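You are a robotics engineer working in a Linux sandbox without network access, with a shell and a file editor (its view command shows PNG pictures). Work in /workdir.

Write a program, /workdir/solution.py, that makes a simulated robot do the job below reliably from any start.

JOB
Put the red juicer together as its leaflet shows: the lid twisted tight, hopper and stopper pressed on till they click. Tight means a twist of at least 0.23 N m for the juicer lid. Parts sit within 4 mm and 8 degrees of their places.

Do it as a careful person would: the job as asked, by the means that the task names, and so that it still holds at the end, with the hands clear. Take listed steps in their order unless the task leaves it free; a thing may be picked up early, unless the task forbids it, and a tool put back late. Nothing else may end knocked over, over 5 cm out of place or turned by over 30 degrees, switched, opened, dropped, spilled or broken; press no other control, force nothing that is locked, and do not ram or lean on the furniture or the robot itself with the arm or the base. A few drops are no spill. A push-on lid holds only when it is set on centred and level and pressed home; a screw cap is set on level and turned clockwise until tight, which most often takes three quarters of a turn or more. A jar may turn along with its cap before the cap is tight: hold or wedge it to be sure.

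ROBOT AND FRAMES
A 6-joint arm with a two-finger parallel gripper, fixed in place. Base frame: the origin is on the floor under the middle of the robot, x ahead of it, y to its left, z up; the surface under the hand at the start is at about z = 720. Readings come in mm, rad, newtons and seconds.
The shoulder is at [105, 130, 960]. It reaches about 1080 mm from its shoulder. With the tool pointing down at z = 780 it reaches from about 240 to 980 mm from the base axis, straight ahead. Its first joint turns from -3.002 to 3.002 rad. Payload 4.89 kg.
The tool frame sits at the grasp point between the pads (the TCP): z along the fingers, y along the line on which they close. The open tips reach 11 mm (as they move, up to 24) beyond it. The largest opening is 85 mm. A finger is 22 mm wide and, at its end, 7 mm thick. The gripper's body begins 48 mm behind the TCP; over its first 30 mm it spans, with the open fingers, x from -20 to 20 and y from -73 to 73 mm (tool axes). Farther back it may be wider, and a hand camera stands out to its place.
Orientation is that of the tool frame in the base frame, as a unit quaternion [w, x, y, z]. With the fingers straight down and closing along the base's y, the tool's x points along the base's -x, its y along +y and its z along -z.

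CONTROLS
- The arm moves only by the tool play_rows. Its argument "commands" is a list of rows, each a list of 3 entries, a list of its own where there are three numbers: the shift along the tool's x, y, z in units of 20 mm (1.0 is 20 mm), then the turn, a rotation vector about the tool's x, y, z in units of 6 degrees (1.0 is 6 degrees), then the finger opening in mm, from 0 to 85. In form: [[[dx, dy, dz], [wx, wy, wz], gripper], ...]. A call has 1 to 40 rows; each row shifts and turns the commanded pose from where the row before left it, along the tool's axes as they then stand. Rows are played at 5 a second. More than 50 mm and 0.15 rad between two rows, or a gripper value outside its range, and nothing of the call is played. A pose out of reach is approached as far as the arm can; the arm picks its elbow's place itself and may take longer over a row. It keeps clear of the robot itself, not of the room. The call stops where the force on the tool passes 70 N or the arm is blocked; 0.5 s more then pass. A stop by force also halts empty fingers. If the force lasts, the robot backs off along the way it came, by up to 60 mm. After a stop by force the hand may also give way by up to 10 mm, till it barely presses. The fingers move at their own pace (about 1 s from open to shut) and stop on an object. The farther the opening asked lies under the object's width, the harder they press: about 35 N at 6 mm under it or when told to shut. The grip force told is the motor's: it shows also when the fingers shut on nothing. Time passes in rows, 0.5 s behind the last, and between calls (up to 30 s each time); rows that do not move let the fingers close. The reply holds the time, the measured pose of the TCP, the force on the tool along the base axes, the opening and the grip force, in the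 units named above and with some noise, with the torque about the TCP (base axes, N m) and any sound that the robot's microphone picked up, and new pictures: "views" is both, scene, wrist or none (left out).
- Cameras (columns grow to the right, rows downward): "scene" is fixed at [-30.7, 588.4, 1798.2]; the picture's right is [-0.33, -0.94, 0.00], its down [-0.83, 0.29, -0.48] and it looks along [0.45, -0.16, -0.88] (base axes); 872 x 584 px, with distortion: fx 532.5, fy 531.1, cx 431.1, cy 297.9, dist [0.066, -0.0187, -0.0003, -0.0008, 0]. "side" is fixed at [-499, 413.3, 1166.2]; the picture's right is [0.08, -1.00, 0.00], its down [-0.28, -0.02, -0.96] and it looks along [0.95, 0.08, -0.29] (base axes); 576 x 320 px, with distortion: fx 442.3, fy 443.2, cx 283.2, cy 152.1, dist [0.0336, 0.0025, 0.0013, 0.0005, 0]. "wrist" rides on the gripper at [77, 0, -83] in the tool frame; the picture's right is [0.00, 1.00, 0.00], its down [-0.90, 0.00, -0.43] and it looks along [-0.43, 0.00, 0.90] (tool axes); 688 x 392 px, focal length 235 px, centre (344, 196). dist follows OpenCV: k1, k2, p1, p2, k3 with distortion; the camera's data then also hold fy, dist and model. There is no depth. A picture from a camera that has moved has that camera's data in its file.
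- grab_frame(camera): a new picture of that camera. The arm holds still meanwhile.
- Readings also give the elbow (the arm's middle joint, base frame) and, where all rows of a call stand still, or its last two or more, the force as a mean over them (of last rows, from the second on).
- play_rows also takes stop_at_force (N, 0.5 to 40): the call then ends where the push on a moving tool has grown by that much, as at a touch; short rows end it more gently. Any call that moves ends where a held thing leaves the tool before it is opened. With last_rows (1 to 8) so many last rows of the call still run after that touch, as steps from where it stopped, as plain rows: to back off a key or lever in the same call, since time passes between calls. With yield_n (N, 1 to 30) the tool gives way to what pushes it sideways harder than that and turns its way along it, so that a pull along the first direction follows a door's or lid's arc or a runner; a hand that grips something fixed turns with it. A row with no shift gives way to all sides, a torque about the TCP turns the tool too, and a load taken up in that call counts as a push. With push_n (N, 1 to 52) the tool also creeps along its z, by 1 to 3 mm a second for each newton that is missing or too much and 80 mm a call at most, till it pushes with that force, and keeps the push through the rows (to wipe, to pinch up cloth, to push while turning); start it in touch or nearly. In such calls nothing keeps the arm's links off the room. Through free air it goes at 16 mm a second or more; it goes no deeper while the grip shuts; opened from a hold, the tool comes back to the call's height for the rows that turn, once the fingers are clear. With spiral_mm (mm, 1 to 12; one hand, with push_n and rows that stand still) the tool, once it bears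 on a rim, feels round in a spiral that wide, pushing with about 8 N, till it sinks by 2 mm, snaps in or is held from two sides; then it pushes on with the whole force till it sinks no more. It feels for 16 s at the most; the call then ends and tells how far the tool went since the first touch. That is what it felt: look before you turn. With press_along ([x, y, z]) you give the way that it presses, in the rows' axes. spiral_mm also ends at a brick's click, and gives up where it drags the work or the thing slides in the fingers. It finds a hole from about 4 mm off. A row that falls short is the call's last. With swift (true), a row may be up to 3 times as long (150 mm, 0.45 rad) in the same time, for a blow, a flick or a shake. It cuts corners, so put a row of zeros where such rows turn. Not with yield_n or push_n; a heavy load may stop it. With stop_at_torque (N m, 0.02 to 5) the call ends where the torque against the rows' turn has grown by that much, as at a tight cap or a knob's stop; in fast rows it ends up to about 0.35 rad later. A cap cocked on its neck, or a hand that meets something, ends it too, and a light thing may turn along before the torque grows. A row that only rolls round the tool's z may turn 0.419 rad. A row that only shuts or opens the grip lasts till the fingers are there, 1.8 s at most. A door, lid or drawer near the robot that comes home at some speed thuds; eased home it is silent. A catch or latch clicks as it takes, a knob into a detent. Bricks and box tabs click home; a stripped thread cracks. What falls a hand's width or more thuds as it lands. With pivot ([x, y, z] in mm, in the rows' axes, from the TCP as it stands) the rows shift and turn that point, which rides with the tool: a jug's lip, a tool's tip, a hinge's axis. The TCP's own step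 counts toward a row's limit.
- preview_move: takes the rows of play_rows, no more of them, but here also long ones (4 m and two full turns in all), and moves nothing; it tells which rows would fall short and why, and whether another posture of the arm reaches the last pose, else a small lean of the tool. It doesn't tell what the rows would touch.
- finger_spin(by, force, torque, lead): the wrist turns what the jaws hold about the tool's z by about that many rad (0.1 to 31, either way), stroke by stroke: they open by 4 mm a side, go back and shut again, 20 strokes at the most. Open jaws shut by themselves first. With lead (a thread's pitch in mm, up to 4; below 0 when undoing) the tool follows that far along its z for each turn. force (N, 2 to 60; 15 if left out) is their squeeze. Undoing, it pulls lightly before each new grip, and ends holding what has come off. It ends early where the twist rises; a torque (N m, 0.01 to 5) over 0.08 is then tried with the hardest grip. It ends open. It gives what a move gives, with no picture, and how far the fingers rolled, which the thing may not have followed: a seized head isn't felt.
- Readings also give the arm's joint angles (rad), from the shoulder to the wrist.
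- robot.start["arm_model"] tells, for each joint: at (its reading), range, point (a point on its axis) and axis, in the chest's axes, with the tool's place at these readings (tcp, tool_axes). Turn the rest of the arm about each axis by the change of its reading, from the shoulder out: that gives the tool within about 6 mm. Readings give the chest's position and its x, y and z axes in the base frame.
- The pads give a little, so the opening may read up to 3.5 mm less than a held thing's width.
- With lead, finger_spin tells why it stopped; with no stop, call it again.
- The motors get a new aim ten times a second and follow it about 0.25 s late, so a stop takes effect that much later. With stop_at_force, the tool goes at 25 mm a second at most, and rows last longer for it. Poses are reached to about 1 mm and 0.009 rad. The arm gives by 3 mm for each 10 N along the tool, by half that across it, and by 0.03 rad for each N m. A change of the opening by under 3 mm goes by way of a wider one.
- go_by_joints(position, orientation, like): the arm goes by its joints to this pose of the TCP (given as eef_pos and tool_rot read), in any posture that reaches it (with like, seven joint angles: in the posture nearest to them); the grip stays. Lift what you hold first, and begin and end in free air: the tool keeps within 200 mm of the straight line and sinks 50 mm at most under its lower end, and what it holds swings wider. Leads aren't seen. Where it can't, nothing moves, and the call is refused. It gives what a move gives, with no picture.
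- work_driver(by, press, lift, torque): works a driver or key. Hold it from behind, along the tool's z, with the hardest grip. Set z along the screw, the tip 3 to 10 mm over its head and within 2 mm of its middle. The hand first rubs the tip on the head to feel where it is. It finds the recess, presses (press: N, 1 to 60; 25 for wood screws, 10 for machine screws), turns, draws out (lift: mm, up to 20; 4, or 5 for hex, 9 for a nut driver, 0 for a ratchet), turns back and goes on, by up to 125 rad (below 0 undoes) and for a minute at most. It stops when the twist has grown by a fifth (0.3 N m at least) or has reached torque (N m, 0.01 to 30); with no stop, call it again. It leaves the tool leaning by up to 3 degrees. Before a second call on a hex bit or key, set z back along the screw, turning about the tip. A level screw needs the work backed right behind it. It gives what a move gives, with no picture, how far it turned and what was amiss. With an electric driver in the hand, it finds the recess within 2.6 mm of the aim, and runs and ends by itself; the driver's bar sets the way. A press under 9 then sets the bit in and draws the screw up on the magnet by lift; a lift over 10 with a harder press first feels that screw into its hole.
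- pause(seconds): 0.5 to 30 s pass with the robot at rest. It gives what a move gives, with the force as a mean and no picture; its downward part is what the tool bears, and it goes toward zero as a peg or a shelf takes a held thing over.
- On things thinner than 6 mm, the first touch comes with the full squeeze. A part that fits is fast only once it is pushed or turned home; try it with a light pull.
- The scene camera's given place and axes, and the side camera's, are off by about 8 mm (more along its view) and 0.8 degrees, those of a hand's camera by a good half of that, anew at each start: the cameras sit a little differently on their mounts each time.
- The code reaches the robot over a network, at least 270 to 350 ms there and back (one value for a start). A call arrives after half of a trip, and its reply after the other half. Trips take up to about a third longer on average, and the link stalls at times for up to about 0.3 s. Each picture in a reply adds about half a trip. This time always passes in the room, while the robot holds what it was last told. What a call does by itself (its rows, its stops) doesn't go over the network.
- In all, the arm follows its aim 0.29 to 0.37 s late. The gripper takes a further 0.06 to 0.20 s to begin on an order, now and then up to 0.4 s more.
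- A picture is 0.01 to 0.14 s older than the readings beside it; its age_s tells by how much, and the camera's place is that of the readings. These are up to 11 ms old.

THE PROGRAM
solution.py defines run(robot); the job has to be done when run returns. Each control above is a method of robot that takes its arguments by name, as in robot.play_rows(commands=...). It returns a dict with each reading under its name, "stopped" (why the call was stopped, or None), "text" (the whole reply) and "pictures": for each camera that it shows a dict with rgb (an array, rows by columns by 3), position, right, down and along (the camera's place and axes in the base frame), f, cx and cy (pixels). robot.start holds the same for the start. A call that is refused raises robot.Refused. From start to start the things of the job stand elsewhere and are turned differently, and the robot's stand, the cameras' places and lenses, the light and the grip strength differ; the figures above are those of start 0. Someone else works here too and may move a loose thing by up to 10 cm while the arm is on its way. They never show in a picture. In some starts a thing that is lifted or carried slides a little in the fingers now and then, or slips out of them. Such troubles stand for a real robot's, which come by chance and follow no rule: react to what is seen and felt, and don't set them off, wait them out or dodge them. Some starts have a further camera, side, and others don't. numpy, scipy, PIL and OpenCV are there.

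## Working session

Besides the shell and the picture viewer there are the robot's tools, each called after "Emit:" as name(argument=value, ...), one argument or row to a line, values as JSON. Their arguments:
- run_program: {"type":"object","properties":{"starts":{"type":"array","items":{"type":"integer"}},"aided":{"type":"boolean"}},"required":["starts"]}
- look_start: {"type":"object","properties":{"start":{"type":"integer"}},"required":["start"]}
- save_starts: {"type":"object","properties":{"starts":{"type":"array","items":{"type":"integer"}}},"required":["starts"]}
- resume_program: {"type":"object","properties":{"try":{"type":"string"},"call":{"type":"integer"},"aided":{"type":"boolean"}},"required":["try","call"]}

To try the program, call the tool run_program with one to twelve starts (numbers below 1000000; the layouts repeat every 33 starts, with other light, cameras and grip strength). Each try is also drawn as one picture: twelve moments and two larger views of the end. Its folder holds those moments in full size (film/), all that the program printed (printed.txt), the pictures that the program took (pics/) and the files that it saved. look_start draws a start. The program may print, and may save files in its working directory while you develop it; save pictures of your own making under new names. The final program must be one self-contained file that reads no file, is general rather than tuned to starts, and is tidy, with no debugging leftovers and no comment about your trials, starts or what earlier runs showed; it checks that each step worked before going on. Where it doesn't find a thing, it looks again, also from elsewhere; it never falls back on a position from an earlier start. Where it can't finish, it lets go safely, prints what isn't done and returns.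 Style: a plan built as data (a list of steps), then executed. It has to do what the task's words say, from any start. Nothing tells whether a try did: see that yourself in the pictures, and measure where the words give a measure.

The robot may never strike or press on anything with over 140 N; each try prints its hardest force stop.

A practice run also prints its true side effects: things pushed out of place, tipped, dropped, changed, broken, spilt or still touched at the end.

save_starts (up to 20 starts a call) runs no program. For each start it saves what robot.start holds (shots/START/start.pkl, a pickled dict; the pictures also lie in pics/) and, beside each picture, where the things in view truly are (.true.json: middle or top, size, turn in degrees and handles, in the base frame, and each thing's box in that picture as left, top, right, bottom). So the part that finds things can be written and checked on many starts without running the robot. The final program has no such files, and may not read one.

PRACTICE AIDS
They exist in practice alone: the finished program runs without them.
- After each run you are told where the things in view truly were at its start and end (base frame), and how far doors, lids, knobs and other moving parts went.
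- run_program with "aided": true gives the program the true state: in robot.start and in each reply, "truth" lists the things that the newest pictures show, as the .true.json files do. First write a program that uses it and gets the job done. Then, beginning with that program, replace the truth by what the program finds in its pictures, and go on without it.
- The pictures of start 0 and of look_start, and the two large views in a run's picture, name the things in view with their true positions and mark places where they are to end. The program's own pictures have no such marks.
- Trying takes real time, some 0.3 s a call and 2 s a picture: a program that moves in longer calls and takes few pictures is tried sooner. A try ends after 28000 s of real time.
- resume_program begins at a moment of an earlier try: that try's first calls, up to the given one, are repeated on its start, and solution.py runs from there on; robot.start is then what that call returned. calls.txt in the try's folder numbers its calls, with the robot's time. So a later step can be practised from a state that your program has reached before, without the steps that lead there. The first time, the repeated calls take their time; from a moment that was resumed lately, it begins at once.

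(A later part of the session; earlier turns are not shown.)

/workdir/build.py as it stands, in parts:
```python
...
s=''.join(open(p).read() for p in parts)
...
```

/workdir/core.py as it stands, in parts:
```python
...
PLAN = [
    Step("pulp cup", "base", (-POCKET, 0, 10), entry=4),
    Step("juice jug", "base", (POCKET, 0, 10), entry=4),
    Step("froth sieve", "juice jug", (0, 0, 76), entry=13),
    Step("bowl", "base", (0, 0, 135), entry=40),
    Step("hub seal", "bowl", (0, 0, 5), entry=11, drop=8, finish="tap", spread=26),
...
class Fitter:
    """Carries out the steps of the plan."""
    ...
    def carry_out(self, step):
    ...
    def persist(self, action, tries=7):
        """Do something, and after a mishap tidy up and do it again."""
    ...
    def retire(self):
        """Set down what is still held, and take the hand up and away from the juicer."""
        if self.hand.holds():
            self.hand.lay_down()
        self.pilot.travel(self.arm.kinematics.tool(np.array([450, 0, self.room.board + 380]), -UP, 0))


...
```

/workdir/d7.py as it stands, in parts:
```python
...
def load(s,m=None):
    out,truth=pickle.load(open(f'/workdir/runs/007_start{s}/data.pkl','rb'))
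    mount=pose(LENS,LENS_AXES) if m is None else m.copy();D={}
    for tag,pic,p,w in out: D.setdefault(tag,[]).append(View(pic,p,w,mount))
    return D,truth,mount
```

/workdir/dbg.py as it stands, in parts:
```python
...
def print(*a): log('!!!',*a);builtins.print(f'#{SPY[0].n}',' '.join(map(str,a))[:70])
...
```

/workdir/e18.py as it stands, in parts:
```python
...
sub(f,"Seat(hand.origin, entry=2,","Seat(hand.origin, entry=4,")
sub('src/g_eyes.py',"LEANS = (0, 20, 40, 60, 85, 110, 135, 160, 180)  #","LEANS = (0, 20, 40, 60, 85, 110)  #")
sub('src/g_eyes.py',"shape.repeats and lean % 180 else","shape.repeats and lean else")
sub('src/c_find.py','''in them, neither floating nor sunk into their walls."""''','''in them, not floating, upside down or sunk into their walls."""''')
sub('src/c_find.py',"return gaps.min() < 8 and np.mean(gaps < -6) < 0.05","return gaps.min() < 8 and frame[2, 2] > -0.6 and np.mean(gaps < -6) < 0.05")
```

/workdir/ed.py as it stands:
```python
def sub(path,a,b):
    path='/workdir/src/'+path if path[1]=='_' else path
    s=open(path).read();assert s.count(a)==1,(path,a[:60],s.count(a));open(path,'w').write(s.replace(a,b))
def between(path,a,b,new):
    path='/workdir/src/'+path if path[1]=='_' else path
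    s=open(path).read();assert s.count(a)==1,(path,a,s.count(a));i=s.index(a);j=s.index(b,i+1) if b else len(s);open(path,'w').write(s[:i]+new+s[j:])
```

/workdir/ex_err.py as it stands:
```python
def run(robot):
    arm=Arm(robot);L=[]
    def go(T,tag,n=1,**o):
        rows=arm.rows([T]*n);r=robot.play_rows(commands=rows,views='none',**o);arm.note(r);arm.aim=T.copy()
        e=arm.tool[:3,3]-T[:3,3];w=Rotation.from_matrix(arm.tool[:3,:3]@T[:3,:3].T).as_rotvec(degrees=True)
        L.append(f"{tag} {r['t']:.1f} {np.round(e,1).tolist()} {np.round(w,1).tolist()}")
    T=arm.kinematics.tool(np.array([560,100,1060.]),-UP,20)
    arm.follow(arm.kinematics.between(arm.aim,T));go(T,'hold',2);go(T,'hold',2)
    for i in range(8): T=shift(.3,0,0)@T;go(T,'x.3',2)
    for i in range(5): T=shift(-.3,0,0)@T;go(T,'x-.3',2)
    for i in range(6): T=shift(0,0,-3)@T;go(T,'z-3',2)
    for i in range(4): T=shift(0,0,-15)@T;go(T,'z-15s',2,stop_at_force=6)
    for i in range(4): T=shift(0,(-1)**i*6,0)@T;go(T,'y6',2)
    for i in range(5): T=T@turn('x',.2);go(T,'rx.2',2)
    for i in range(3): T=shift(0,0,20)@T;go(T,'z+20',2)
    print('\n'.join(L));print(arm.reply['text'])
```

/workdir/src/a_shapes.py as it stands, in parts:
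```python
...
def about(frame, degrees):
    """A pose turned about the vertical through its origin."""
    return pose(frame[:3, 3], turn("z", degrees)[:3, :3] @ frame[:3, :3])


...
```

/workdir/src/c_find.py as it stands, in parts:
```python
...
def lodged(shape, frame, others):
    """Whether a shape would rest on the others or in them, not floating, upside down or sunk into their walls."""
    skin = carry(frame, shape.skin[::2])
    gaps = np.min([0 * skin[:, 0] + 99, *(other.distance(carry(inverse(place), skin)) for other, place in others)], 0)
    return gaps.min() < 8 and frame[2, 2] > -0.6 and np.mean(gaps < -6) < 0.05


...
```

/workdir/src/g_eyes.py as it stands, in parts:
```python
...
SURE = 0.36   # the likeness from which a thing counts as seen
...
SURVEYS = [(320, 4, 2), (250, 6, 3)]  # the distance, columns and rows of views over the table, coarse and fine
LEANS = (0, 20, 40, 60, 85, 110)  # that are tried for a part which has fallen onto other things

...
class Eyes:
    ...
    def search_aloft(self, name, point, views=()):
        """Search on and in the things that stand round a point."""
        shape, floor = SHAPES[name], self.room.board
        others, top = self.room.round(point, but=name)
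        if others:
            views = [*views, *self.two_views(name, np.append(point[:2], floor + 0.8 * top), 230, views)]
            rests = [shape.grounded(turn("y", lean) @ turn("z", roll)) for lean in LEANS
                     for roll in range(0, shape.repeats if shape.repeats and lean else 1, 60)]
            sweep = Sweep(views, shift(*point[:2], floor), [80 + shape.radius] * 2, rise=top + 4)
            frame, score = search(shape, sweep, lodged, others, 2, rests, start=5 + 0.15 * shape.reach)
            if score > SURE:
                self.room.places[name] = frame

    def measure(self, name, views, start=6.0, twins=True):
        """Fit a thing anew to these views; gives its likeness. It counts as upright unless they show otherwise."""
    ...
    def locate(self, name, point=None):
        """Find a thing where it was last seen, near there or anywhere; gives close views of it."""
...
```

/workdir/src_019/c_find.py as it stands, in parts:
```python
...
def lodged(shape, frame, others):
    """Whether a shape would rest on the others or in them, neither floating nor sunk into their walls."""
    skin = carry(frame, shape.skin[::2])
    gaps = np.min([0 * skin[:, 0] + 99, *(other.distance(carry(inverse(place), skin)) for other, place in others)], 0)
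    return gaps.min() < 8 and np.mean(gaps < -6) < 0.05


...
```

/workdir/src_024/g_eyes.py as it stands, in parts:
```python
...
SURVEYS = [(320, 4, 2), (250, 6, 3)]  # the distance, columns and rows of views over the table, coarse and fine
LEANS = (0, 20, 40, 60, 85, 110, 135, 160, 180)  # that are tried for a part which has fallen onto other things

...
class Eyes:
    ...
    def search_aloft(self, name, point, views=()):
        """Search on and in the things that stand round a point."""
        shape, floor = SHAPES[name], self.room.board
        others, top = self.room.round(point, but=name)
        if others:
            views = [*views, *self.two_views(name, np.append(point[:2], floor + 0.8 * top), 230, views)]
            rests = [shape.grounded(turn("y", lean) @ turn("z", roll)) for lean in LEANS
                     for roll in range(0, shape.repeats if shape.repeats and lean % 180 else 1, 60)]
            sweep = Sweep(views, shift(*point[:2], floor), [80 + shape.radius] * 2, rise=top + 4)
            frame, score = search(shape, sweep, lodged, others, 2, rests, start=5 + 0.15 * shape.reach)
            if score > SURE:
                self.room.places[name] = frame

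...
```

View /workdir/runs/032_start200/film.png

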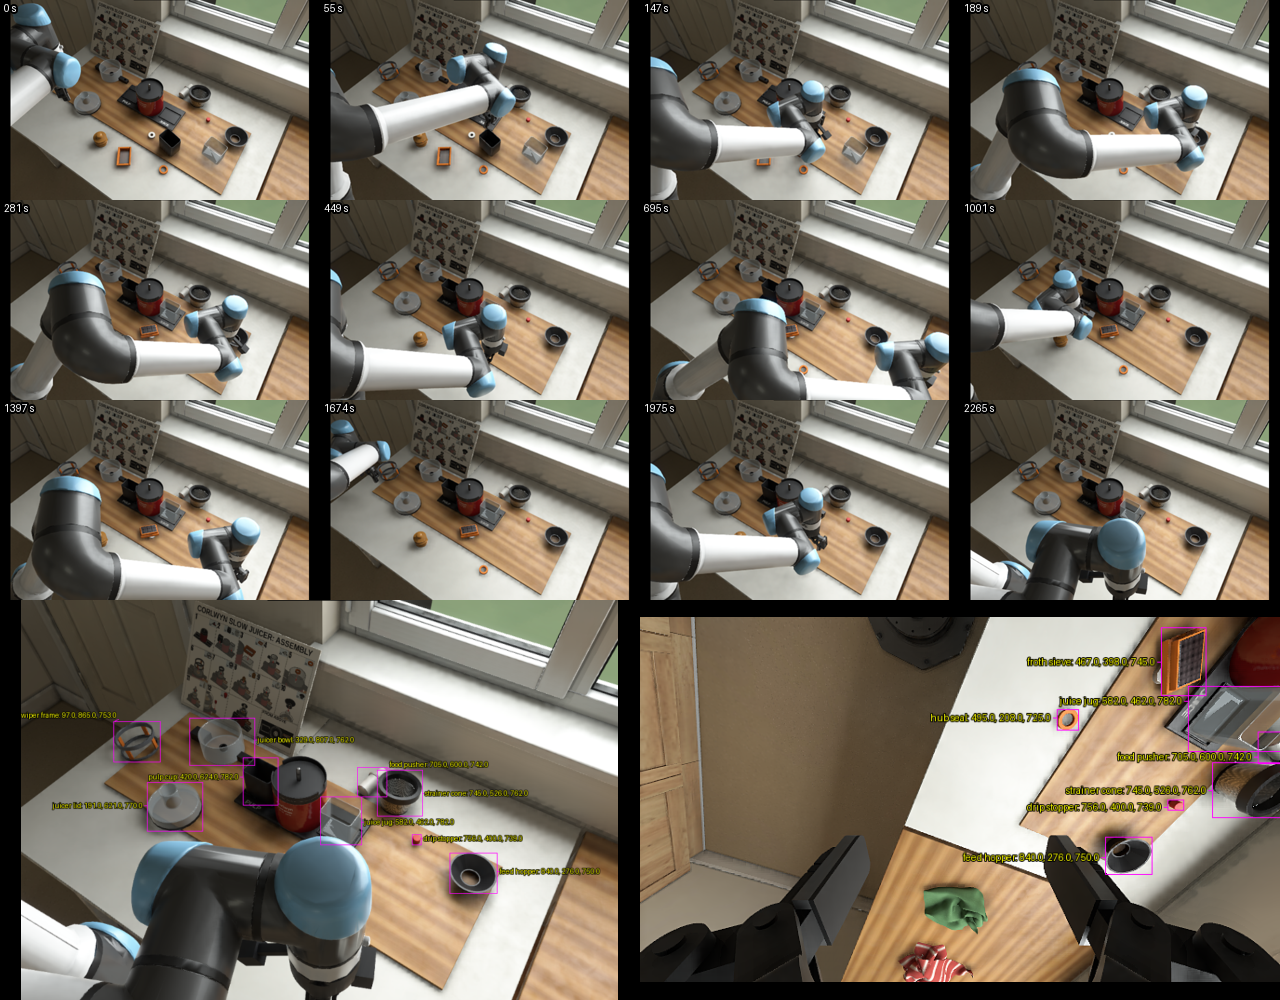

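```bash
cd /workdir && cat ex_lie.py | head -60; cat build.py; sed -n 150,292p src/a_shapes.py
```

```text
def _body(robot):
    f=Fitter(robot);f.persist(f.eyes.find_base,2);f.persist(f.take_stock,2)
    rng=np.random.default_rng(int(abs(robot.start['eef_pos'][0])*10))
    for k in range(6):
        st=PLAN[k%2];name=st.part;sh=SHAPES[name];ri=2 if k in(0,1,4) else 1;rest=sh.rests()[ri]
        def lay():
            views=f.eyes.locate(name);cands=[]
            for spot in [s.frame for s in f.spare_seats(name)][:3]:
                for yaw in rng.permutation(np.arange(0,360,20)):
                    F=shift(*spot[:2,3],f.room.board)@turn('z',yaw)@shift(*-carry(rest,sh.middle)[:2])@rest
                    if f.room.clearance(carry(F,sh.skin),skip=(name,),floor=-np.inf).min()<8: continue
                    c=f.chooser.choose(name,Seat(F,entry=2,repeats=360))
                    if c: f.move(name,c,views,c[2]);return F
            raise Trouble('harness: no way')
        try:
            F=f.persist(lay,3);f.room.tried={};f.hand.failed=[]
            print('laid',name,ri,'out',round(angle(F[:3,2],F[:3,3]*(1,1,0))))
            if rng.uniform()<.35: f.room.places[name]=f.room.places[name]@shift(*sh.middle)@turn('x',180)@shift(*-sh.middle)
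            f.persist(lambda:f.carry_out(st));print('SEATED',name)
        except Trouble as t:
            print('FAIL',t)
    f.retire()
_run=_body
import sys,glob
parts=sorted(glob.glob('/workdir/src/*.py'))
s=''.join(open(p).read() for p in parts)
open('/workdir/core.py','w').write(s)
for extra in sys.argv[1:]: s+='\n\n'+open(extra).read()
open('/workdir/solution.py','w').write(s)

def post(r, low, high, inner=0.0):
    return [(inner, low), (r, low), (r, high), (inner, high)]


@dataclass
class Shape:
    solids: list
    edges: np.ndarray     # sharp edges
    flanks: tuple = ()    # round walls, whose outline depends on the view: (r, z, r, z[, x, y])
    paint: tuple = ()     # a colour and points that have it
    repeats: int = 0      # after which turn, in degrees, it looks the same again; 0 if it is round
    twins: tuple = ()     # turns about its middle that leave it looking much the same
    beaker: bool = False

    def __post_init__(self):
        self.skin = np.vstack([solid.skin() for solid in self.solids])
        self.height = self.skin[:, 2].max()
        self.radius = length(self.skin[:, :2]).max()
        self.middle = np.array([0, 0, self.height / 2])
        self.reach = length(self.skin - self.middle).max()

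    def rests(self):
        """The poses in which it lies still on level ground: upright, on its sides and upside down."""
        tipped, weight = [], self.skin.mean(axis=0)
        for yaw in {0: [0], 180: [0, 90], 360: [90]}[self.repeats]:
            side = carry(turn("z", yaw), [*self.skin, weight])[:, ::2].astype(np.float32)
            hull = cv2.convexHull(side[:-1])[:, 0]
            for a, b in zip(hull, np.roll(hull, -1, axis=0)):
                lean, size = heading(b - a), length(b - a)
                if 15 < lean < 165 and size > 8 and -3 < (side[-1] - a) @ unit(b - a) < size + 3:
                    tipped.append(turn("y", lean) @ turn("z", yaw))
        return [self.grounded(rest) for rest in [np.eye(4), *tipped, turn("y", 180)]]

    def grounded(self, turned):
        return shift(z=-carry(turned, self.skin)[:, 2].min()) @ turned

    def baffles(self, frame):
        """Whether it is a beaker on its side, whose open end pictures hardly tell from its foot."""
        return self.beaker and abs(frame[2, 2]) < 0.4

    def distance(self, points):
        return np.min([solid.distance(points) for solid in self.solids], axis=0)

    def hides(self, points, eye, own=False):
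        """Which points the shape hides from an eye, both in its frame. Clear walls hide only its own."""
        hidden = np.zeros(len(points), bool)
        opaque = [solid for solid in self.solids if own or not solid.clear]
        way = unit(eye - points)
        nearest = np.sum((self.middle - points) * way, axis=1)
        near = length(points + np.maximum(nearest, 0)[:, None] * way - self.middle) < self.reach
        if opaque and near.any():
            steps = np.maximum(nearest[near] - self.reach, 0)[:, None] + np.arange(1.5, 2 * self.reach, 1.7)
            rays = points[near, None] + steps[..., None] * way[near, None]
            for solid in opaque:
                hidden[near] |= solid.distance(rays).min(axis=1) < -0.55
        return hidden

    def outline(self, eye):
        """All edges, with the outlines that the round walls have for this eye."""
        pieces = [self.edges]
        for r0, z0, r1, z1, *at in self.flanks:
            at = np.array([*(at or (0, 0)), 0.0])
            x, y, z = eye - at
            cosine = (r0 + (r1 - r0) * (z - z0) / (z1 - z0)) / (np.hypot(x, y) + 1e-6)
            if abs(cosine) < 0.9:
                for side in (-1, 1):
                    t = np.arctan2(y, x) + side * np.arccos(cosine)
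                    out = np.array([np.cos(t), np.sin(t), 0])
                    if np.all(out * at >= 0):
                        pieces.append(line(at + r0 * out + z0 * UP, at + r1 * out + z1 * UP, 2.5))
        return np.vstack(pieces)


POCKET = 115.0       # from the juicer's axis to the middle of a pocket in its tray
SPOUT_HOLE = 96.5    # from the bowl's axis to the hole for the stopper
UPSIDE_DOWN = (turn("x", 180),)
LABELS = np.vstack([line((side * 100, y, 9), (side * 140, y, 9)) for side in (-1, 1) for y in (-53, -50, -47)])


def beaker(clear):
    sweep = dict(core=(32, 19))
    wall = Solid([(0, 0), (10, 0), (10, 88), (7.5, 88), (7.5, 3), (0, 3)], clear=clear, **sweep)
    corners = [(10, 3, 10, 85, x, y) for x in (-32, 32) for y in (-19, 19)]
    return Shape([wall], rings([(9.6, 87.6), (7.4, 87.8), (9.3, 0.5)], **sweep), corners,
                 ("clear" if clear else "dark", rings([(7.4, 50), (7.4, 70), (10.1, 45)], step=9, **sweep)), 180,
                 UPSIDE_DOWN, beaker=True)


def juicer_base():
    tray, pocket = dict(core=(128, 26), square=True), dict(core=(33, 20), square=True)
    solids = [Solid([(0, 8), (64, 8), (64, 135), (0, 135)]), Solid(post(64, 135, 146.5, 60.4)),
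              Solid(post(5, 135, 175)), Solid(post(40, 0, 8), **tray)]
    collar = rings([(63.7, 146.3), (61.8, 146.5), (60.4, 135)])
    edges = [collar[np.abs(collar[:, 1]) > 21], rings([(64, 123), (64, 8)]),
             rings([(39.7, 7.7), (40, 0)], step=5, **tray)]
    for x in (-POCKET, POCKET):
        solids.append(Solid(post(14, 8, 13, 10.5), at=(x, 0), **pocket))
        edges.append(rings([(11.9, 13)], at=(x, 0), step=5, **pocket))
    return Shape(solids, np.vstack(edges), [(64, 10, 64, 144), (4.7, 138, 4.7, 172)],
                 ("red", rings([(64.1, 40), (64.1, 90)], step=12)), 360)


def juicer_bowl():
    juice, pulp = dict(core=(22.3, 5), at=(85, 0), square=True), dict(core=(21, 11), at=(-81.5, 0), square=True)
    solids = [Solid([(7, 0), (59, 0), (59, 68), (56, 68), (56, 4), (7, 4)], clear=True),
              Solid(post(10, 0, 16, 7)), Solid(post(5, 0, 18), **juice), Solid(post(5, 0, 27), **pulp)]
    spouts = np.vstack([rings([(5, 18), (5, 0)], **juice), rings([(5, 27), (5, 0)], **pulp)])
    spouts = spouts[np.abs(spouts[:, 0]) > 61]
    edges = [rings([(58.8, 68), (56, 68), (59, 0), (10, 16)]), spouts, ring(5.5, 18, at=(SPOUT_HOLE, 0))]
    return Shape(solids, np.vstack(edges), [(59, 3, 59, 65)], ("dark", line((-105, 0, 27), (-70, 0, 27))), 360,
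                 tuple(turn("z", yaw) for yaw in range(10, 360, 10)))


def round_shape(profile, edges, flanks, colour, painted, twins=()):
    return Shape([Solid(profile)], rings(edges), flanks, (colour, rings(painted, step=9)), twins=twins)


def froth_sieve():
    sweep = dict(core=(27, 14), square=True)
    frame = Solid([(7.5, 0), (11, 0), (11, 14), (15, 14), (15, 22), (10, 22), (7.5, 19)], **sweep)
    return Shape([frame], rings([(15, 21.7), (7.6, 19), (7.6, 2.5), (15, 14)], **sweep), (),
                 ("orange", ring(12, 22, step=8, **sweep)), 180)


SHAPES = {
    "base": juicer_base(),
    "pulp cup": beaker(clear=False),
    "juice jug": beaker(clear=True),
    "froth sieve": froth_sieve(),
    "bowl": juicer_bowl(),
    "hub seal": round_shape(post(18.7, 0, 10, 11.5), [(18.7, 9.6), (11.5, 9.6), (18.7, 0.4), (11.5, 0.4)], (),
                            "orange", [(15, 10), (15, 0), (18.8, 5)], UPSIDE_DOWN),
    "wiper frame": Shape([Solid(post(53.5, 43, 53, 48.3)), Solid(post(53.5, 0, 9, 48.3))],
                         rings([(53.5, 53), (48.3, 52), (48.3, 43), (53.5, 43), (48.3, 9), (53.5, 9),
                                (48.3, 0), (52.5, 0)]), (),
                         ("grey", rings([(51, 53), (51, 0), (48.2, 48), (48.2, 4)], step=9)), twins=UPSIDE_DOWN),
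    "strainer": round_shape([(32, 0), (34.5, 0), (42, 56), (53.7, 56), (53.7, 75), (44.2, 75), (41.3, 72), (41, 56)],
                            [(53.6, 75), (44.2, 75), (41.3, 72), (53.7, 56), (34.5, 0), (32, 1)],
                            [(53.7, 57, 53.7, 74), (34.8, 2, 42, 54)], "dark", [(41.1, 64), (53.8, 65)]),
    "auger": round_shape([(0, 0), (28.5, 0), (28.5, 46.5), (13, 50), (13, 66.5), (11.5, 68), (0, 68)],
                         [(28.7, 46.7), (12, 67.5), (13, 50), (28.7, 1.5)], [(13, 51, 13, 66)],
                         "amber", [(6, 68), (13.1, 58), (21, 48.5), (28.6, 24), (18, 0)]),
```

View /workdir/runs/032_start201/film.png

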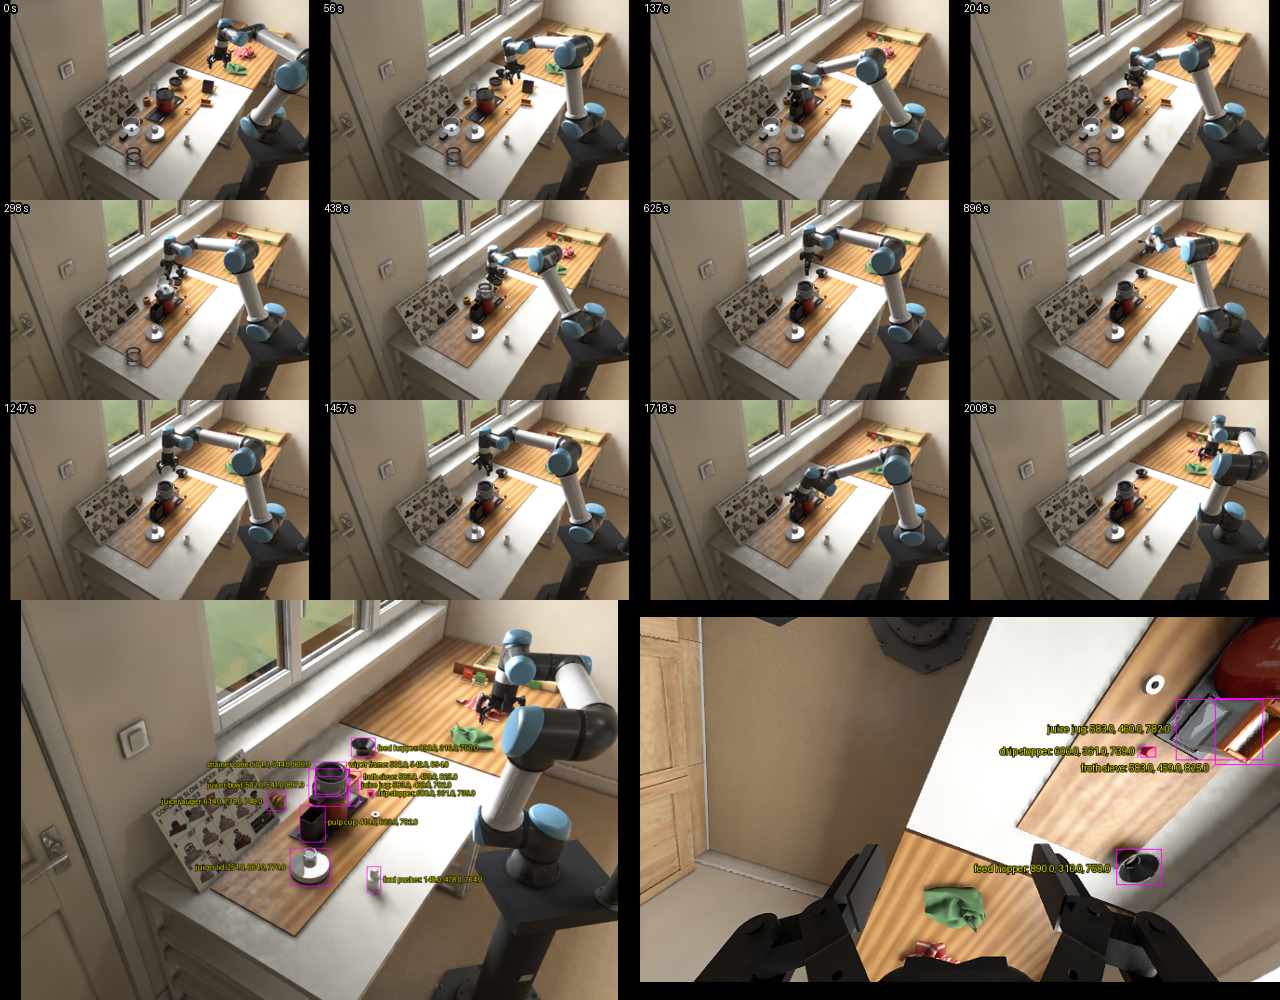

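```bash
cd /workdir && cat ex_job.py ex_err.py ex_close.py | head -70; cat src/b_sight.py
```

```text
import pickle,time,os
LOG=open('log.txt','w')
def log(*a): print(*a,file=LOG,flush=True)
def desc(T): return f"{T[0,3]:.1f},{T[1,3]:.1f},{T[2,3]:.1f} y{heading(T[:3,0]):.1f} t{angle(T[:3,2],UP):.1f}"
def rel(A,B):
    D=inverse(A)@B;return f"{np.round(D[:3,3],1).tolist()} r{np.round(Rotation.from_matrix(D[:3,:3]).as_rotvec(degrees=True),1).tolist()}"
NAMES={'juicer bowl':'bowl','strainer cone':'strainer','juicer auger':'auger','food pusher':'pusher','juicer lid':'lid','feed hopper':'hopper','drip stopper':'stopper','juicer base':'base'}
class Spy:
    def __init__(s,robot): s.r=robot;s.start=robot.start;s.n=0;s.truth={};s.take(robot.start)
    def take(s,r):
        for t in r.get('truth',[]): s.truth[NAMES.get(t['name'],t['name'])]=t
    def __getattr__(s,k):
        def f(**a):
            r=getattr(s.r,k)(**a);s.n+=1;s.take(r)
            extra=[l for l in r['text'].split('\n') if l.split(':')[0] not in ('t','eef_pos','tool_rot','wrist_force','torque','gripper_width','grasp_force','joint angles','elbow','chest position','chest axes',"joints allow a turn about the tool's z of",'mean force') and 'pics/' not in l and l.strip()]
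            o={x:(np.round(y,2).tolist() if not isinstance(y,str) else y) for x,y in a.items() if x not in('commands','views')}
            log(f"  #{s.n} {k[:4]}{len(a.get('commands',[]))}{'P' if r['pictures'] else ''} {o or ''} {r.get('eef_pos')} F{r.get('wrist_force')} T{r.get('torque')} w{r.get('gripper_width')} g{r.get('grasp_force')}",*extra)
            return r
        return f
SEATS=[('pulp cup','base',(-115,0,10),4),('juice jug','base',(115,0,10),4),('froth sieve','juice jug',(0,0,76),12),('bowl','base',(0,0,135),40),('hub seal','bowl',(0,0,4),12),('wiper frame','bowl',(0,0,4),64),('strainer','bowl',(0,0,4),64),('auger','bowl',(0,0,4),75),('lid','bowl',(0,0,54),14),('hopper','lid',(0,0,71),14),('pusher','hopper',(0,0,-33),52),('stopper','bowl',(97.3,0,9),9)]
SHOTS=[]
def shot(tag,view,name,frame,others=()):
    SHOTS.append((tag,view.rgb,view.tool,view.opening,name,frame.copy(),[(k,p.copy()) for k,p in room.places.items() if k!=name]))
def run(robot):
    global room
    robot=Spy(robot);arm=Arm(robot);room=Room();pilot=Pilot(arm,room);ch=Chooser(room,arm.kinematics);K=arm.kinematics
    a=np.radians(20);pilot.travel(K.tool(np.array([560*np.cos(a),560*np.sin(a),1130]),-UP,0),look=True)
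    if 'base' not in robot.truth: pilot.travel(K.tool(np.array([600,-50,1130]),-UP,0),look=True)
    b=robot.truth['base'];B=shift(*b['centre'][:2],728)@turn('z',b['yaw']);room.places['base']=B
    vs=[pilot.look_at(carry(B,[u,-30,0]),370,B[:3,:3]@[0,.2,-1]) for u in (-350,0,350)]
    def true(n):
        t=robot.truth[n];return shift(*t['centre'][:2],t['centre'][2]-SHAPES[n].height/2)@turn('z',t['yaw'])
    for n in SHAPES:
        if n!='base' and n in robot.truth: room.places[n]=true(n)
    for w,d in (([-.5,.15,-1],250),([0,.9,-1],220),([.5,.15,-1],250),([.3,-.4,-1],220)):
        vs.append(pilot.look_at(carry(B,[0,0,90]),d,B[:3,:3]@w))
    B,sc=fit(SHAPES['base'],B,vs,slack=(30,30,5,.01,.01,10),calibrate=True);room.places['base']=B;room.board=B[2,3];log('base',desc(B),sc)
    INSIDE=b['yaw']<-60 or b['centre'][0]>620
    def measure(n,start=6):
        S=SHAPES[n];p=carry(room.places[n],S.middle)
        v=pilot.look_at(p,130+S.reach);w=pilot.look_at(p,130+S.reach,unlike=[v])
        if n in robot.truth and length(np.array(robot.truth[n]['centre'])-p)>15 and p[2]<800:
            log('MOVED',n,robot.truth[n]);room.places[n]=true(n);return measure(n)
        F,sc=fit(S,room.places[n],[v,w],room.others(n),start=start);room.places[n]=F
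        log('measure',n,desc(F),round(sc,2),'true',robot.truth[n]['centre'],robot.truth[n]['yaw'],robot.truth[n]['tilt']);shot('m',v,n,F);shot('m',w,n,F)
        return [v,w]
    def step(n,on,seat,entry):
        S=SHAPES[n];log('=====',n)
        if n=='wiper frame' and INSIDE: GRIPS[n]=[Grip(shift(z=49)@turn('y',180)@shift(z=4-tip_reach(80)),60,66,66,45,0)]
        vs=measure(n);c=ch.choose(n,room.places[on]@shift(*seat),entry);g=c.grip
        if n=='hub seal': c.drop=8
        log('grip',rel(np.eye(4),c.on_part),g.width,'drop',c.drop)
        arm.opening=g.opening
        v=pilot.travel(room.places[n]@c.on_part@shift(z=-g.approach),look=True)
        F,sc=fit(S,room.places[n],vs+[v],room.others(n),start=2);log('pregrasp',rel(room.places[n],F),sc,agreement(S,F,[v]));shot('pre',v,n,F)
        T=F@c.on_part
        arm.follow([arm.toward(T@shift(z=-8))],stop_at_force=6)
        arm.follow([arm.toward(T)],stop_at_force=6)
        v=arm.look();sc2=agreement(S,F,[v]);log('atgrasp',sc2);shot('at',v,n,F)
        if sc2<0.25:
            arm.follow([arm.aim@shift(z=-g.approach)]);arm.opening=85;return step(n,on,seat,entry)
        inside=n=='wiper frame' and INSIDE
        arm.set_fingers(85 if inside else 0,4)
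        H=inverse(arm.tool)@F;del room.places[n]
        log('held',rel(inverse(c.on_part),H))
        arm.follow([shift(z=10)@arm.aim,shift(z=40)@arm.aim],look=True)
        F,sc=fit(S,arm.tool@H,[arm.view],start=3,slack=(3,2,3,3,4,3),slack_axes=arm.tool[:3,:3]);H=inverse(arm.tool)@F;log('inhand',rel(inverse(c.on_part),H),sc);shot('hand',arm.view,n,F)
        pilot.load=carry(H,S.skin)
        pilot.travel(c.goal@shift(z=entry+16)@inverse(H),look=True)
        F,sc=fit(S,arm.tool@H,[arm.view],start=3,slack=(3,2,3,3,4,3),slack_axes=arm.tool[:3,:3]);H=inverse(arm.tool)@F;log('inhand',rel(inverse(c.on_part),H),sc);shot('hover',arm.view,n,F)


# ---------------------------------------------------------------- pictures

LENS = np.array([77.0, 0.0, -83.0])                                          # in the tool frame
LENS_AXES = np.array([[0, -0.9028, -0.4301], [1, 0, 0], [0, -0.4301, 0.9028]])  # right, down, along


def edge_tensor(rgb, grain=0.0, shadows=0.0):
    """Products xx, xy, yy of the colour gradients, in units of a faint edge that stands out from the grain.

    Slopes that are wider than `shadows` pixels are left out.
    """
    image = rgb.astype(np.float32)
    image = 13 * np.sqrt(image + 6) - 7 * np.sqrt(259 - image)
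    if shadows:
        image = 1.3 * (image - cv2.GaussianBlur(image, (0, 0), shadows))
    gx, gy = cv2.Scharr(image, -1, 1, 0, scale=1 / 32), cv2.Scharr(image, -1, 0, 1, scale=1 / 32)
    mean = np.full((1, 3), 1 / 3 / (1.5 + 1.5 * grain) ** 2, np.float32)
    return cv2.merge([cv2.transform(product, mean) for product in (gx * gx, gx * gy, gy * gy)])


def sample(image, pixels):
    pixels = pixels.astype(np.float32)
    return cv2.remap(image, pixels[..., 0], pixels[..., 1], cv2.INTER_LINEAR, borderMode=cv2.BORDER_REPLICATE)


class View:
    """A picture of the hand camera. `mount` is the camera's pose on the tool, shared by all views."""

    def __init__(self, picture, position, opening, mount):
        axes = np.array([picture["right"], picture["down"], picture["along"]], float).T
        self.tool = pose(position, Rotation.from_matrix(axes @ LENS_AXES.T).as_matrix())
        self.rgb, self.opening, self.mount = picture["rgb"], opening, mount
        self.focal = picture["f"]
        self.centre = np.array([picture["cx"], picture["cy"]]) - 0.5
        self.size = np.array(self.rgb.shape[1::-1])
        self.grain = 1.5 * np.sqrt(np.percentile(edge_tensor(self.rgb)[::3, ::3, ::2].sum(axis=-1), 35))
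        self.tensor = edge_tensor(self.rgb, self.grain)
        self.burnt = cv2.erode(np.uint8(cv2.blur(self.rgb, (3, 3)).min(axis=-1) > 248), np.ones((3, 3)))
        self.free = self.mask()

    @property
    def camera(self):
        return self.tool @ self.mount

    def pixels(self, local):
        return local[..., :2] / np.maximum(local[..., 2:], 1) * self.focal + self.centre

    def project(self, points):
        return self.pixels(carry(inverse(self.camera), points))

    def laid_flat(self, image, plane, size):
        """An image of this view as it falls on a plane, which is given as a map from (column, row, 1)."""
        into = (inverse(self.camera) @ plane)[:3]
        lens = np.array([[self.focal, 0, self.centre[0]], [0, self.focal, self.centre[1]], [0, 0, 1]])
        flat = cv2.warpPerspective(image, lens @ into, size, flags=cv2.INTER_LINEAR | cv2.WARP_INVERSE_MAP,
                                   borderMode=cv2.BORDER_REPLICATE)
        flat[into[2, 1] * np.arange(size[1])[:, None] + into[2, 2] < -into[2, 0] * np.arange(size[0])] = 0
        return flat

    def mask(self):
        """The pixels that show neither the hand nor the picture's border."""
        mask = np.pad(np.ones(self.size[::-1] - 8, np.uint8), 4)
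        for corners in hand_pieces(self.opening)[:-3]:
            pixels = self.pixels(carry(inverse(self.mount), corners.reshape(-1, 3)))
            hull = cv2.convexHull(np.clip(pixels + 0.5, -5000, 5000).astype(np.int32))
            cv2.fillConvexPoly(mask, hull, 0)
            cv2.polylines(mask, [hull], True, 0, 6)
        return mask

    def shows(self, points):
        """Which points lie in the picture and not behind the hand."""
        columns, rows = np.clip(self.project(points) + 0.5, 0, self.size - 1).astype(int).T
        return self.free[rows, columns] > 0

    def visible(self, shape, frame, samples, others):
        """Those of a shape's samples that the picture can show."""
        eye = self.camera[:3, 3]
        samples = samples[self.shows(carry(frame, samples[:, :3]))]
        for other, place in [(shape, frame), *others]:
            back = inverse(place)
            samples = samples[~other.hides(carry(back @ frame, samples[:, :3]), carry(back, eye), other is shape)]
        return samples

    def edges(self, shape, frame, others):
        return self.visible(shape, frame, shape.outline(carry(inverse(frame), self.camera[:3, 3])), others)

    def match(self, edges, frame, spread):
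        """Look across each edge sample for the picture's edges, within about `spread` pixels.

        Gives the samples in the camera's frame, the change of their pixel offset per mm that they
        move, the offsets to the edges found and how clear those are (0 to 1).
        """
        into = inverse(self.camera) @ frame
        local = carry(into, edges[:, :3])
        pixels = self.pixels(local)
        along = unit(self.pixels(local + 0.2 * edges[:, 3:] @ into[:3, :3].T) - pixels)
        nx, ny = -along[:, 1:], along[:, :1]
        stride = max(0.7, spread / 5)
        count = int(2.5 * spread / stride) + 2
        steps = np.arange(-count, count + 1) * stride
        xx, xy, yy = np.moveaxis(sample(self.tensor, pixels[:, None] + steps[:, None] * np.c_[nx, ny][:, None]), -1, 0)
        across = np.maximum(xx * nx * nx + 2 * xy * nx * ny + yy * ny * ny, 0)
        size = np.sqrt(across)
        before, peak, after = size[:, :-2], size[:, 1:-1], size[:, 2:]
        offsets = steps[1:-1] + stride * np.clip((after - before) / (2 * (2 * peak - before - after) + 1e-6), -1, 1)
        aligned = (across / (xx + yy + 1e-3))[:, 1:-1] ** 4
        weights = ((peak > before) & (peak >= after)) * aligned * peak ** 2 / (peak ** 2 + 1.5)
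        weights = weights * np.exp(-0.5 * (offsets / spread) ** 2)
        pull = weights ** 2 * np.sqrt(np.minimum(peak, 8))
        offset = np.sum(pull * offsets, axis=1) / (pull.sum(axis=1) + 1e-9)
        depth = np.maximum(local[:, 2:], 1)
        slope = np.c_[nx, ny, -(nx * local[:, :1] + ny * local[:, 1:2]) / depth] * self.focal / depth
        return local, slope, offset, weights.max(axis=1)


# ---------------------------------------------------------------- fitting a shape to pictures

LOOSE = (30, 30, 30, 30, 30, 30)


def fit(shape, frame, views, others=(), start=8.0, slack=LOOSE, slack_axes=None, calibrate=False):
    """Move a shape till its edges lie on those of the pictures; gives its pose and the match (0 to 1).

    `start` is how many pixels it may be off. `slack` tells how far it is likely to shift along (mm)
    and turn about (degrees) the base's axes, or `slack_axes`. With `calibrate`, the camera's mount
    is corrected as well.
    """
    first = frame
    axes = np.eye(3) if slack_axes is None else slack_axes
    prior = 1 / np.square(np.r_[slack[:3], np.radians(slack[3:]), [8] * 3, [0.012] * 3])
    free = 12 if calibrate else 6
    moved = np.zeros(12)
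    spreads = np.r_[np.geomspace(max(start, 1.0), 0.9, 3 + int(3 * np.log2(max(start, 1.0)))), 0.8, 0.8]
    for index, spread in enumerate(spreads):
        if index % 4 == 0:
            edges = [view.edges(shape, frame, others) for view in views]
        pivot = carry(frame, shape.middle)
        matrix, vector = np.diag(prior), -prior * moved
        for view, seen in zip(views, edges):
            if len(seen) < 5:
                continue
            local, slope, offset, weight = view.match(seen, frame, spread)
            world = slope @ view.camera[:3, :3].T
            lever = carry(frame, seen[:, :3]) - pivot
            rows = np.hstack([world @ axes, np.cross(lever, world) @ axes, -slope, -np.cross(local, slope)])
            weight = weight / (4 + spread ** 2)
            matrix += rows.T @ (rows * weight[:, None])
            vector += rows.T @ (offset * weight)
        step = np.zeros(12)
        step[:free] = np.linalg.solve(matrix[:free, :free], vector[:free])
        moved += step
        frame = shift(*(pivot + axes @ step[:3])) @ pose(axes=spin(axes @ step[3:6])) @ shift(*-pivot) @ frame
        if calibrate:
            views[0].mount[:] = views[0].mount @ pose(step[6:9], spin(step[9:]))
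    if not shape.repeats:  # its turn about its own axis can't be seen, and stays as it was
        frame[:3, :3] = swing(first[:3, 2], frame[:3, 2]) @ first[:3, :3]
    return frame, agreement(shape, frame, views, others)


def agreement(shape, frame, views, others=()):
    """The share of a shape's edges that the pictures show where they should be; one direction alone counts little.

    Of a white thing, few edges are expected where the picture is burnt out.
    """
    found, expected = 0.0, min(15.0, 0.1 * len(shape.edges))
    for view in views:
        seen = view.edges(shape, frame, others)
        if len(seen) >= 5:
            local, slope, _, weight = view.match(seen, frame, 0.9)
            due = 1 - 0.85 * (shape.paint[0] == "white") * sample(view.burnt, view.pixels(local)[None])[0]
            normals = unit(slope[:, :2])
            shown, whole = (np.linalg.det(normals.T @ (normals * share[:, None]) + 0.2 * np.eye(2))
                            for share in (weight, due))
            found += due.sum() * np.sqrt(shown / whole)
            expected += due.sum()
    return found / expected
```

```bash
cd /workdir && cp -r src src_032 && cat > e19.py <<'E'
from ed import sub
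sub('src/g_eyes.py',"LEANS = (0, 20, 40, 60, 85, 110)  #","LEANS = (0, 20, 40, 60, 85, 110, 135, 160, 180)  #")
sub('src/g_eyes.py',"shape.repeats and lean else","shape.repeats and lean % 180 else")
sub('src/c_find.py','''in them, not floating, upside down or sunk into their walls."""''','''in them, neither floating nor sunk into their walls."""''')
sub('src/c_find.py',"return gaps.min() < 8 and frame[2, 2] > -0.6 and np.mean(gaps < -6) < 0.05","return gaps.min() < 8 and np.mean(gaps < -6) < 0.05")
sub('src/g_eyes.py','''            if score > SURE:
                self.room.places[name] = frame

    def measure''','''            if score > SURE and not (name == "pusher" and frame[2, 2] < -0.6):  # the empty feed tube looks like that
                self.room.places[name] = frame

    def measure''')
E
PYTHONPATH=. python3 e19.py
cat > mkres.py <<'E'
"""mkres.py run 'part' x y [tries] [nsteps] : build a solution that goes on from a lost part"""
import sys,pickle,os,numpy as np
S,ALL,mount,places=pickle.load(open(f'/workdir/runs/{sys.argv[1]}/shots.pkl','rb'))
name=sys.argv[2];places.pop(name,None)
tries=int(sys.argv[5]) if len(sys.argv)>5 else 1
n=int(sys.argv[6]) if len(sys.argv)>6 else 1
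open('/workdir/ex_res.py','w').write(f'''
def _body(robot):
    f=Fitter(robot);f.arm.mount[:]=np.array({mount.tolist()})
    f.room.places={{k:np.array(v) for k,v in { {k:v.tolist() for k,v in places.items()} }.items()}}
    b=f.room.places['base'];f.room.bench=b if b[:2,1]@b[:2,3]>0 else about(b,180)
    i=[s.part for s in PLAN].index({name!r});f.left[:]=PLAN[i:]
    try:
        f.eyes.locate({name!r},np.array([{sys.argv[3]},{sys.argv[4]},728.]))
        for st in PLAN[i:i+{n}]:
            f.persist(lambda:f.carry_out(st),{tries});f.left.pop(0);print('SEATED',st.part)
    except Trouble as t: print('FAIL',t)
    f.retire()
_run=_body
''')
os.system('python3 /workdir/build.py dbg.py ex_res.py')
E
python3 mkres.py 032_start200 'froth sieve' 553 443 4; grep -n "thing left" runs/032_start200/log.txt | head -1; sed -n 55,58p runs/032_start200/calls.txt
```

```text
88:  #56 play24P  [553.8,442.8,931.6]F[0.9,0.4,-1.8] w10.5 stopped in row 17: the held thing left the tool
55 253.8 s play_rows
56 258.6 s play_rows
57 261.6 s play_rows
58 268.2 s play_rows
```

Emit:
resume_program(
  try="032_start200",
  call=57,
)

```text
start 200: the program ran to its end; ended at 472 s after 56 calls; force stops 0; side effects: none; picture: runs/033_start200/film.png
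truly, at the start (base frame, mm): juice jug middle [720.0, 228.0, 772.0], turned 126.0 degrees; pulp cup middle [543.0, 303.0, 772.0], turned -59.0 degrees; froth sieve middle [339.0, 298.0, 731.0], turned 80.0 degrees; juicer bowl middle [329.0, 807.0, 762.0], turned -45.0 degrees; hub seal middle [495.0, 208.0, 725.0], turned 120.0 degrees; wiper frame middle [97.0, 865.0, 753.0], turned -112.0 degrees; strainer cone middle [745.0, 526.0, 762.0], turned 115.0 degrees; juicer auger middle [244.0, 399.0, 754.0], turned 144.0 degrees; food pusher middle [705.0, 600.0, 742.0], turned 148.0 degrees; juicer lid middle [191.0, 621.0, 770.0], turned -77.0 degrees; feed hopper middle [840.0, 276.0, 750.0], turned -112.0 degrees; drip stopper middle [756.0, 400.0, 739.0], turned 42.0 degrees; juicer base middle [501.0, 543.0, 815.0], turned -45.0 degrees
truly, at the end (base frame, mm): juice jug middle [582.0, 462.0, 782.0], turned -44.0 degrees; pulp cup middle [420.0, 625.0, 782.0], turned 135.0 degrees; froth sieve middle [582.0, 461.0, 825.0], turned 136.0 degrees; juicer bowl middle [329.0, 807.0, 762.0], turned -45.0 degrees; hub seal middle [495.0, 208.0, 725.0], turned 120.0 degrees; wiper frame middle [97.0, 865.0, 753.0], turned -112.0 degrees; strainer cone middle [745.0, 526.0, 762.0], turned 115.0 degrees; juicer auger middle [244.0, 399.0, 754.0], turned 144.0 degrees; food pusher middle [705.0, 600.0, 742.0], turned 148.0 degrees; juicer lid middle [191.0, 621.0, 770.0], turned -77.0 degrees; feed hopper middle [840.0, 276.0, 750.0], turned -112.0 degrees; drip stopper middle [756.0, 400.0, 739.0], turned 42.0 degrees
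#10 aside froth sieve
#31 the arm was stopped on its way (stopped in row 12: the held thing left
#55 SEATED froth sieve
```

```bash
cd /workdir && grep -v "^  #" runs/033_start200/log.txt | cut -c1-150; python3 mkres.py 032_start201 auger 557 618 4
```

```text
search_round froth sieve [553. 443. 728.] 310 False None
search_aloft froth sieve [553. 443. 728.] True 446.2,370.6,756.5 y61 t168.0
measure froth sieve 446.1,370.5,757.5 y61 t167.9 0.46
measure froth sieve 446.1,370.6,757.6 y61 t167.5 0.48
===== froth sieve
measure froth sieve 446.0,370.5,757.8 y61 t167.5 0.49
!!! aside froth sieve
pick froth sieve w50 pitch150 roll-37
measure froth sieve 446.1,370.6,758.0 y61 t167.6 0.48
inhand [2.0,-0.1,0.4]r[-0.3,-0.4,-0.2] at 446.8,371.6,791.4 y61 t167.8 0.38
inhand [10.2,-0.7,1.1]r[0.0,-3.1,-0.0] at 632.6,205.3,777.0 y121 t71.4 0.42
inhand [10.2,-0.7,1.1]r[0.0,-3.2,-0.1] at 632.5,203.3,785.5 y135 t74.2 0.41
lower 630.5,202.4,764.5 y135 t74.1 drop 0.0
inhand [10.2,-0.8,0.9]r[-0.0,-3.0,-0.1] at 630.3,201.5,761.0 y136 t74.1 0.39
lowered [3.3,0.8,-1.4]r[-0.3,0.0,0.3]
measure froth sieve 630.3,201.5,761.0 y136 t74.1 0.06
search_round froth sieve [623. 209. 764.] 180 True 650.8,181.0,728.2 y134 t0.7
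measure froth sieve 650.9,181.2,728.2 y134 t0.0 0.71
pick froth sieve w58 pitch0 roll50
measure froth sieve 651.0,180.9,728.1 y134 t0.0 0.71
inhand [-1.2,0.1,-0.2]r[0.1,-0.1,-0.3] at 651.2,179.7,763.5 y134 t0.1 0.75
!!! the arm was stopped on its way (stopped in row 12: the held thing left the tool; the commanded pose is now the measured one)
search_round froth sieve [637. 243. 728.] 310 True 644.3,210.2,727.8 y154 t0.7
measure froth sieve 644.3,210.2,728.3 y154 t0.0 0.73
measure froth sieve 644.4,210.1,728.3 y154 t0.0 0.74
===== froth sieve
measure froth sieve 644.4,210.1,728.3 y154 t0.0 0.72
pick froth sieve w58 pitch0 roll33
measure froth sieve 644.4,210.1,728.1 y154 t0.0 0.73
inhand [0.2,0.0,-0.2]r[0.1,-0.1,0.1] at 644.2,209.2,763.0 y154 t0.1 0.75
inhand [0.3,0.2,0.0]r[-0.0,-0.2,0.2] at 582.4,461.4,843.1 y-45 t0.5 0.71
lower 581.3,461.7,813.7 y-44 t0.0 drop 0.0
inhand [0.3,0.2,3.9]r[-0.1,0.1,-0.1] at 582.3,461.8,814.0 y-44 t0.1 0.71
lowered [0.6,0.8,0.3]r[0.0,-0.1,0.1]
measure froth sieve 582.5,461.5,814.3 y-44 t0.0 0.71
SITS froth sieve True [0.9 0.7 0.6] tilt 0.0 yaw 0.1 click False
SITS froth sieve True [0.9 0.7 0.6] tilt 0.0 yaw 0.1 click False
!!! SEATED froth sieve
MEM 258 CPU 60
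```

Emit:
resume_program(
  try="032_start201",
  call=133,
)

```text
start 201: the program ran to its end; ended at 631 s after 41 calls; force stops 0; side effects: none; picture: runs/034_start201/film.png
truly, at the start (base frame, mm): juice jug middle [689.0, 594.0, 768.0], turned -22.0 degrees; pulp cup middle [645.0, 168.0, 772.0], turned -116.0 degrees; froth sieve middle [501.0, 228.0, 736.0], turned -108.0 degrees; juicer bowl middle [329.0, 807.0, 762.0], turned -45.0 degrees; hub seal middle [424.0, 399.0, 733.0], turned -121.0 degrees; wiper frame middle [83.0, 824.0, 754.0], turned 41.0 degrees; strainer cone middle [738.0, 405.0, 765.0], turned -45.0 degrees; juicer auger middle [589.0, 665.0, 759.0], turned 63.0 degrees; food pusher middle [148.0, 478.0, 764.0], turned 132.0 degrees; juicer lid middle [251.0, 664.0, 770.0], turned 53.0 degrees; feed hopper middle [890.0, 316.0, 750.0], turned -69.0 degrees; drip stopper middle [600.0, 361.0, 739.0], turned 50.0 degrees; packing ring middle [476.0, 377.0, 733.0], turned 135.0 degrees
truly, at the end (base frame, mm): juice jug middle [583.0, 461.0, 782.0], turned 135.0 degrees; pulp cup middle [419.0, 624.0, 782.0], turned 135.0 degrees; froth sieve middle [583.0, 460.0, 825.0], turned -44.0 degrees; juicer bowl middle [503.0, 542.0, 897.0], turned -45.0 degrees; hub seal middle [425.0, 399.0, 733.0], turned -124.0 degrees; wiper frame middle [83.0, 824.0, 754.0], turned 41.0 degrees; strainer cone middle [738.0, 405.0, 765.0], turned -45.0 degrees; juicer auger middle [500.0, 543.0, 912.0], turned -107.0 degrees; food pusher middle [148.0, 478.0, 764.0], turned 132.0 degrees; juicer lid middle [251.0, 664.0, 770.0], turned 53.0 degrees; feed hopper middle [890.0, 316.0, 750.0], turned -69.0 degrees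; drip stopper middle [600.0, 361.0, 739.0], turned 50.0 degrees
#8 aside auger
#40 SEATED auger
```

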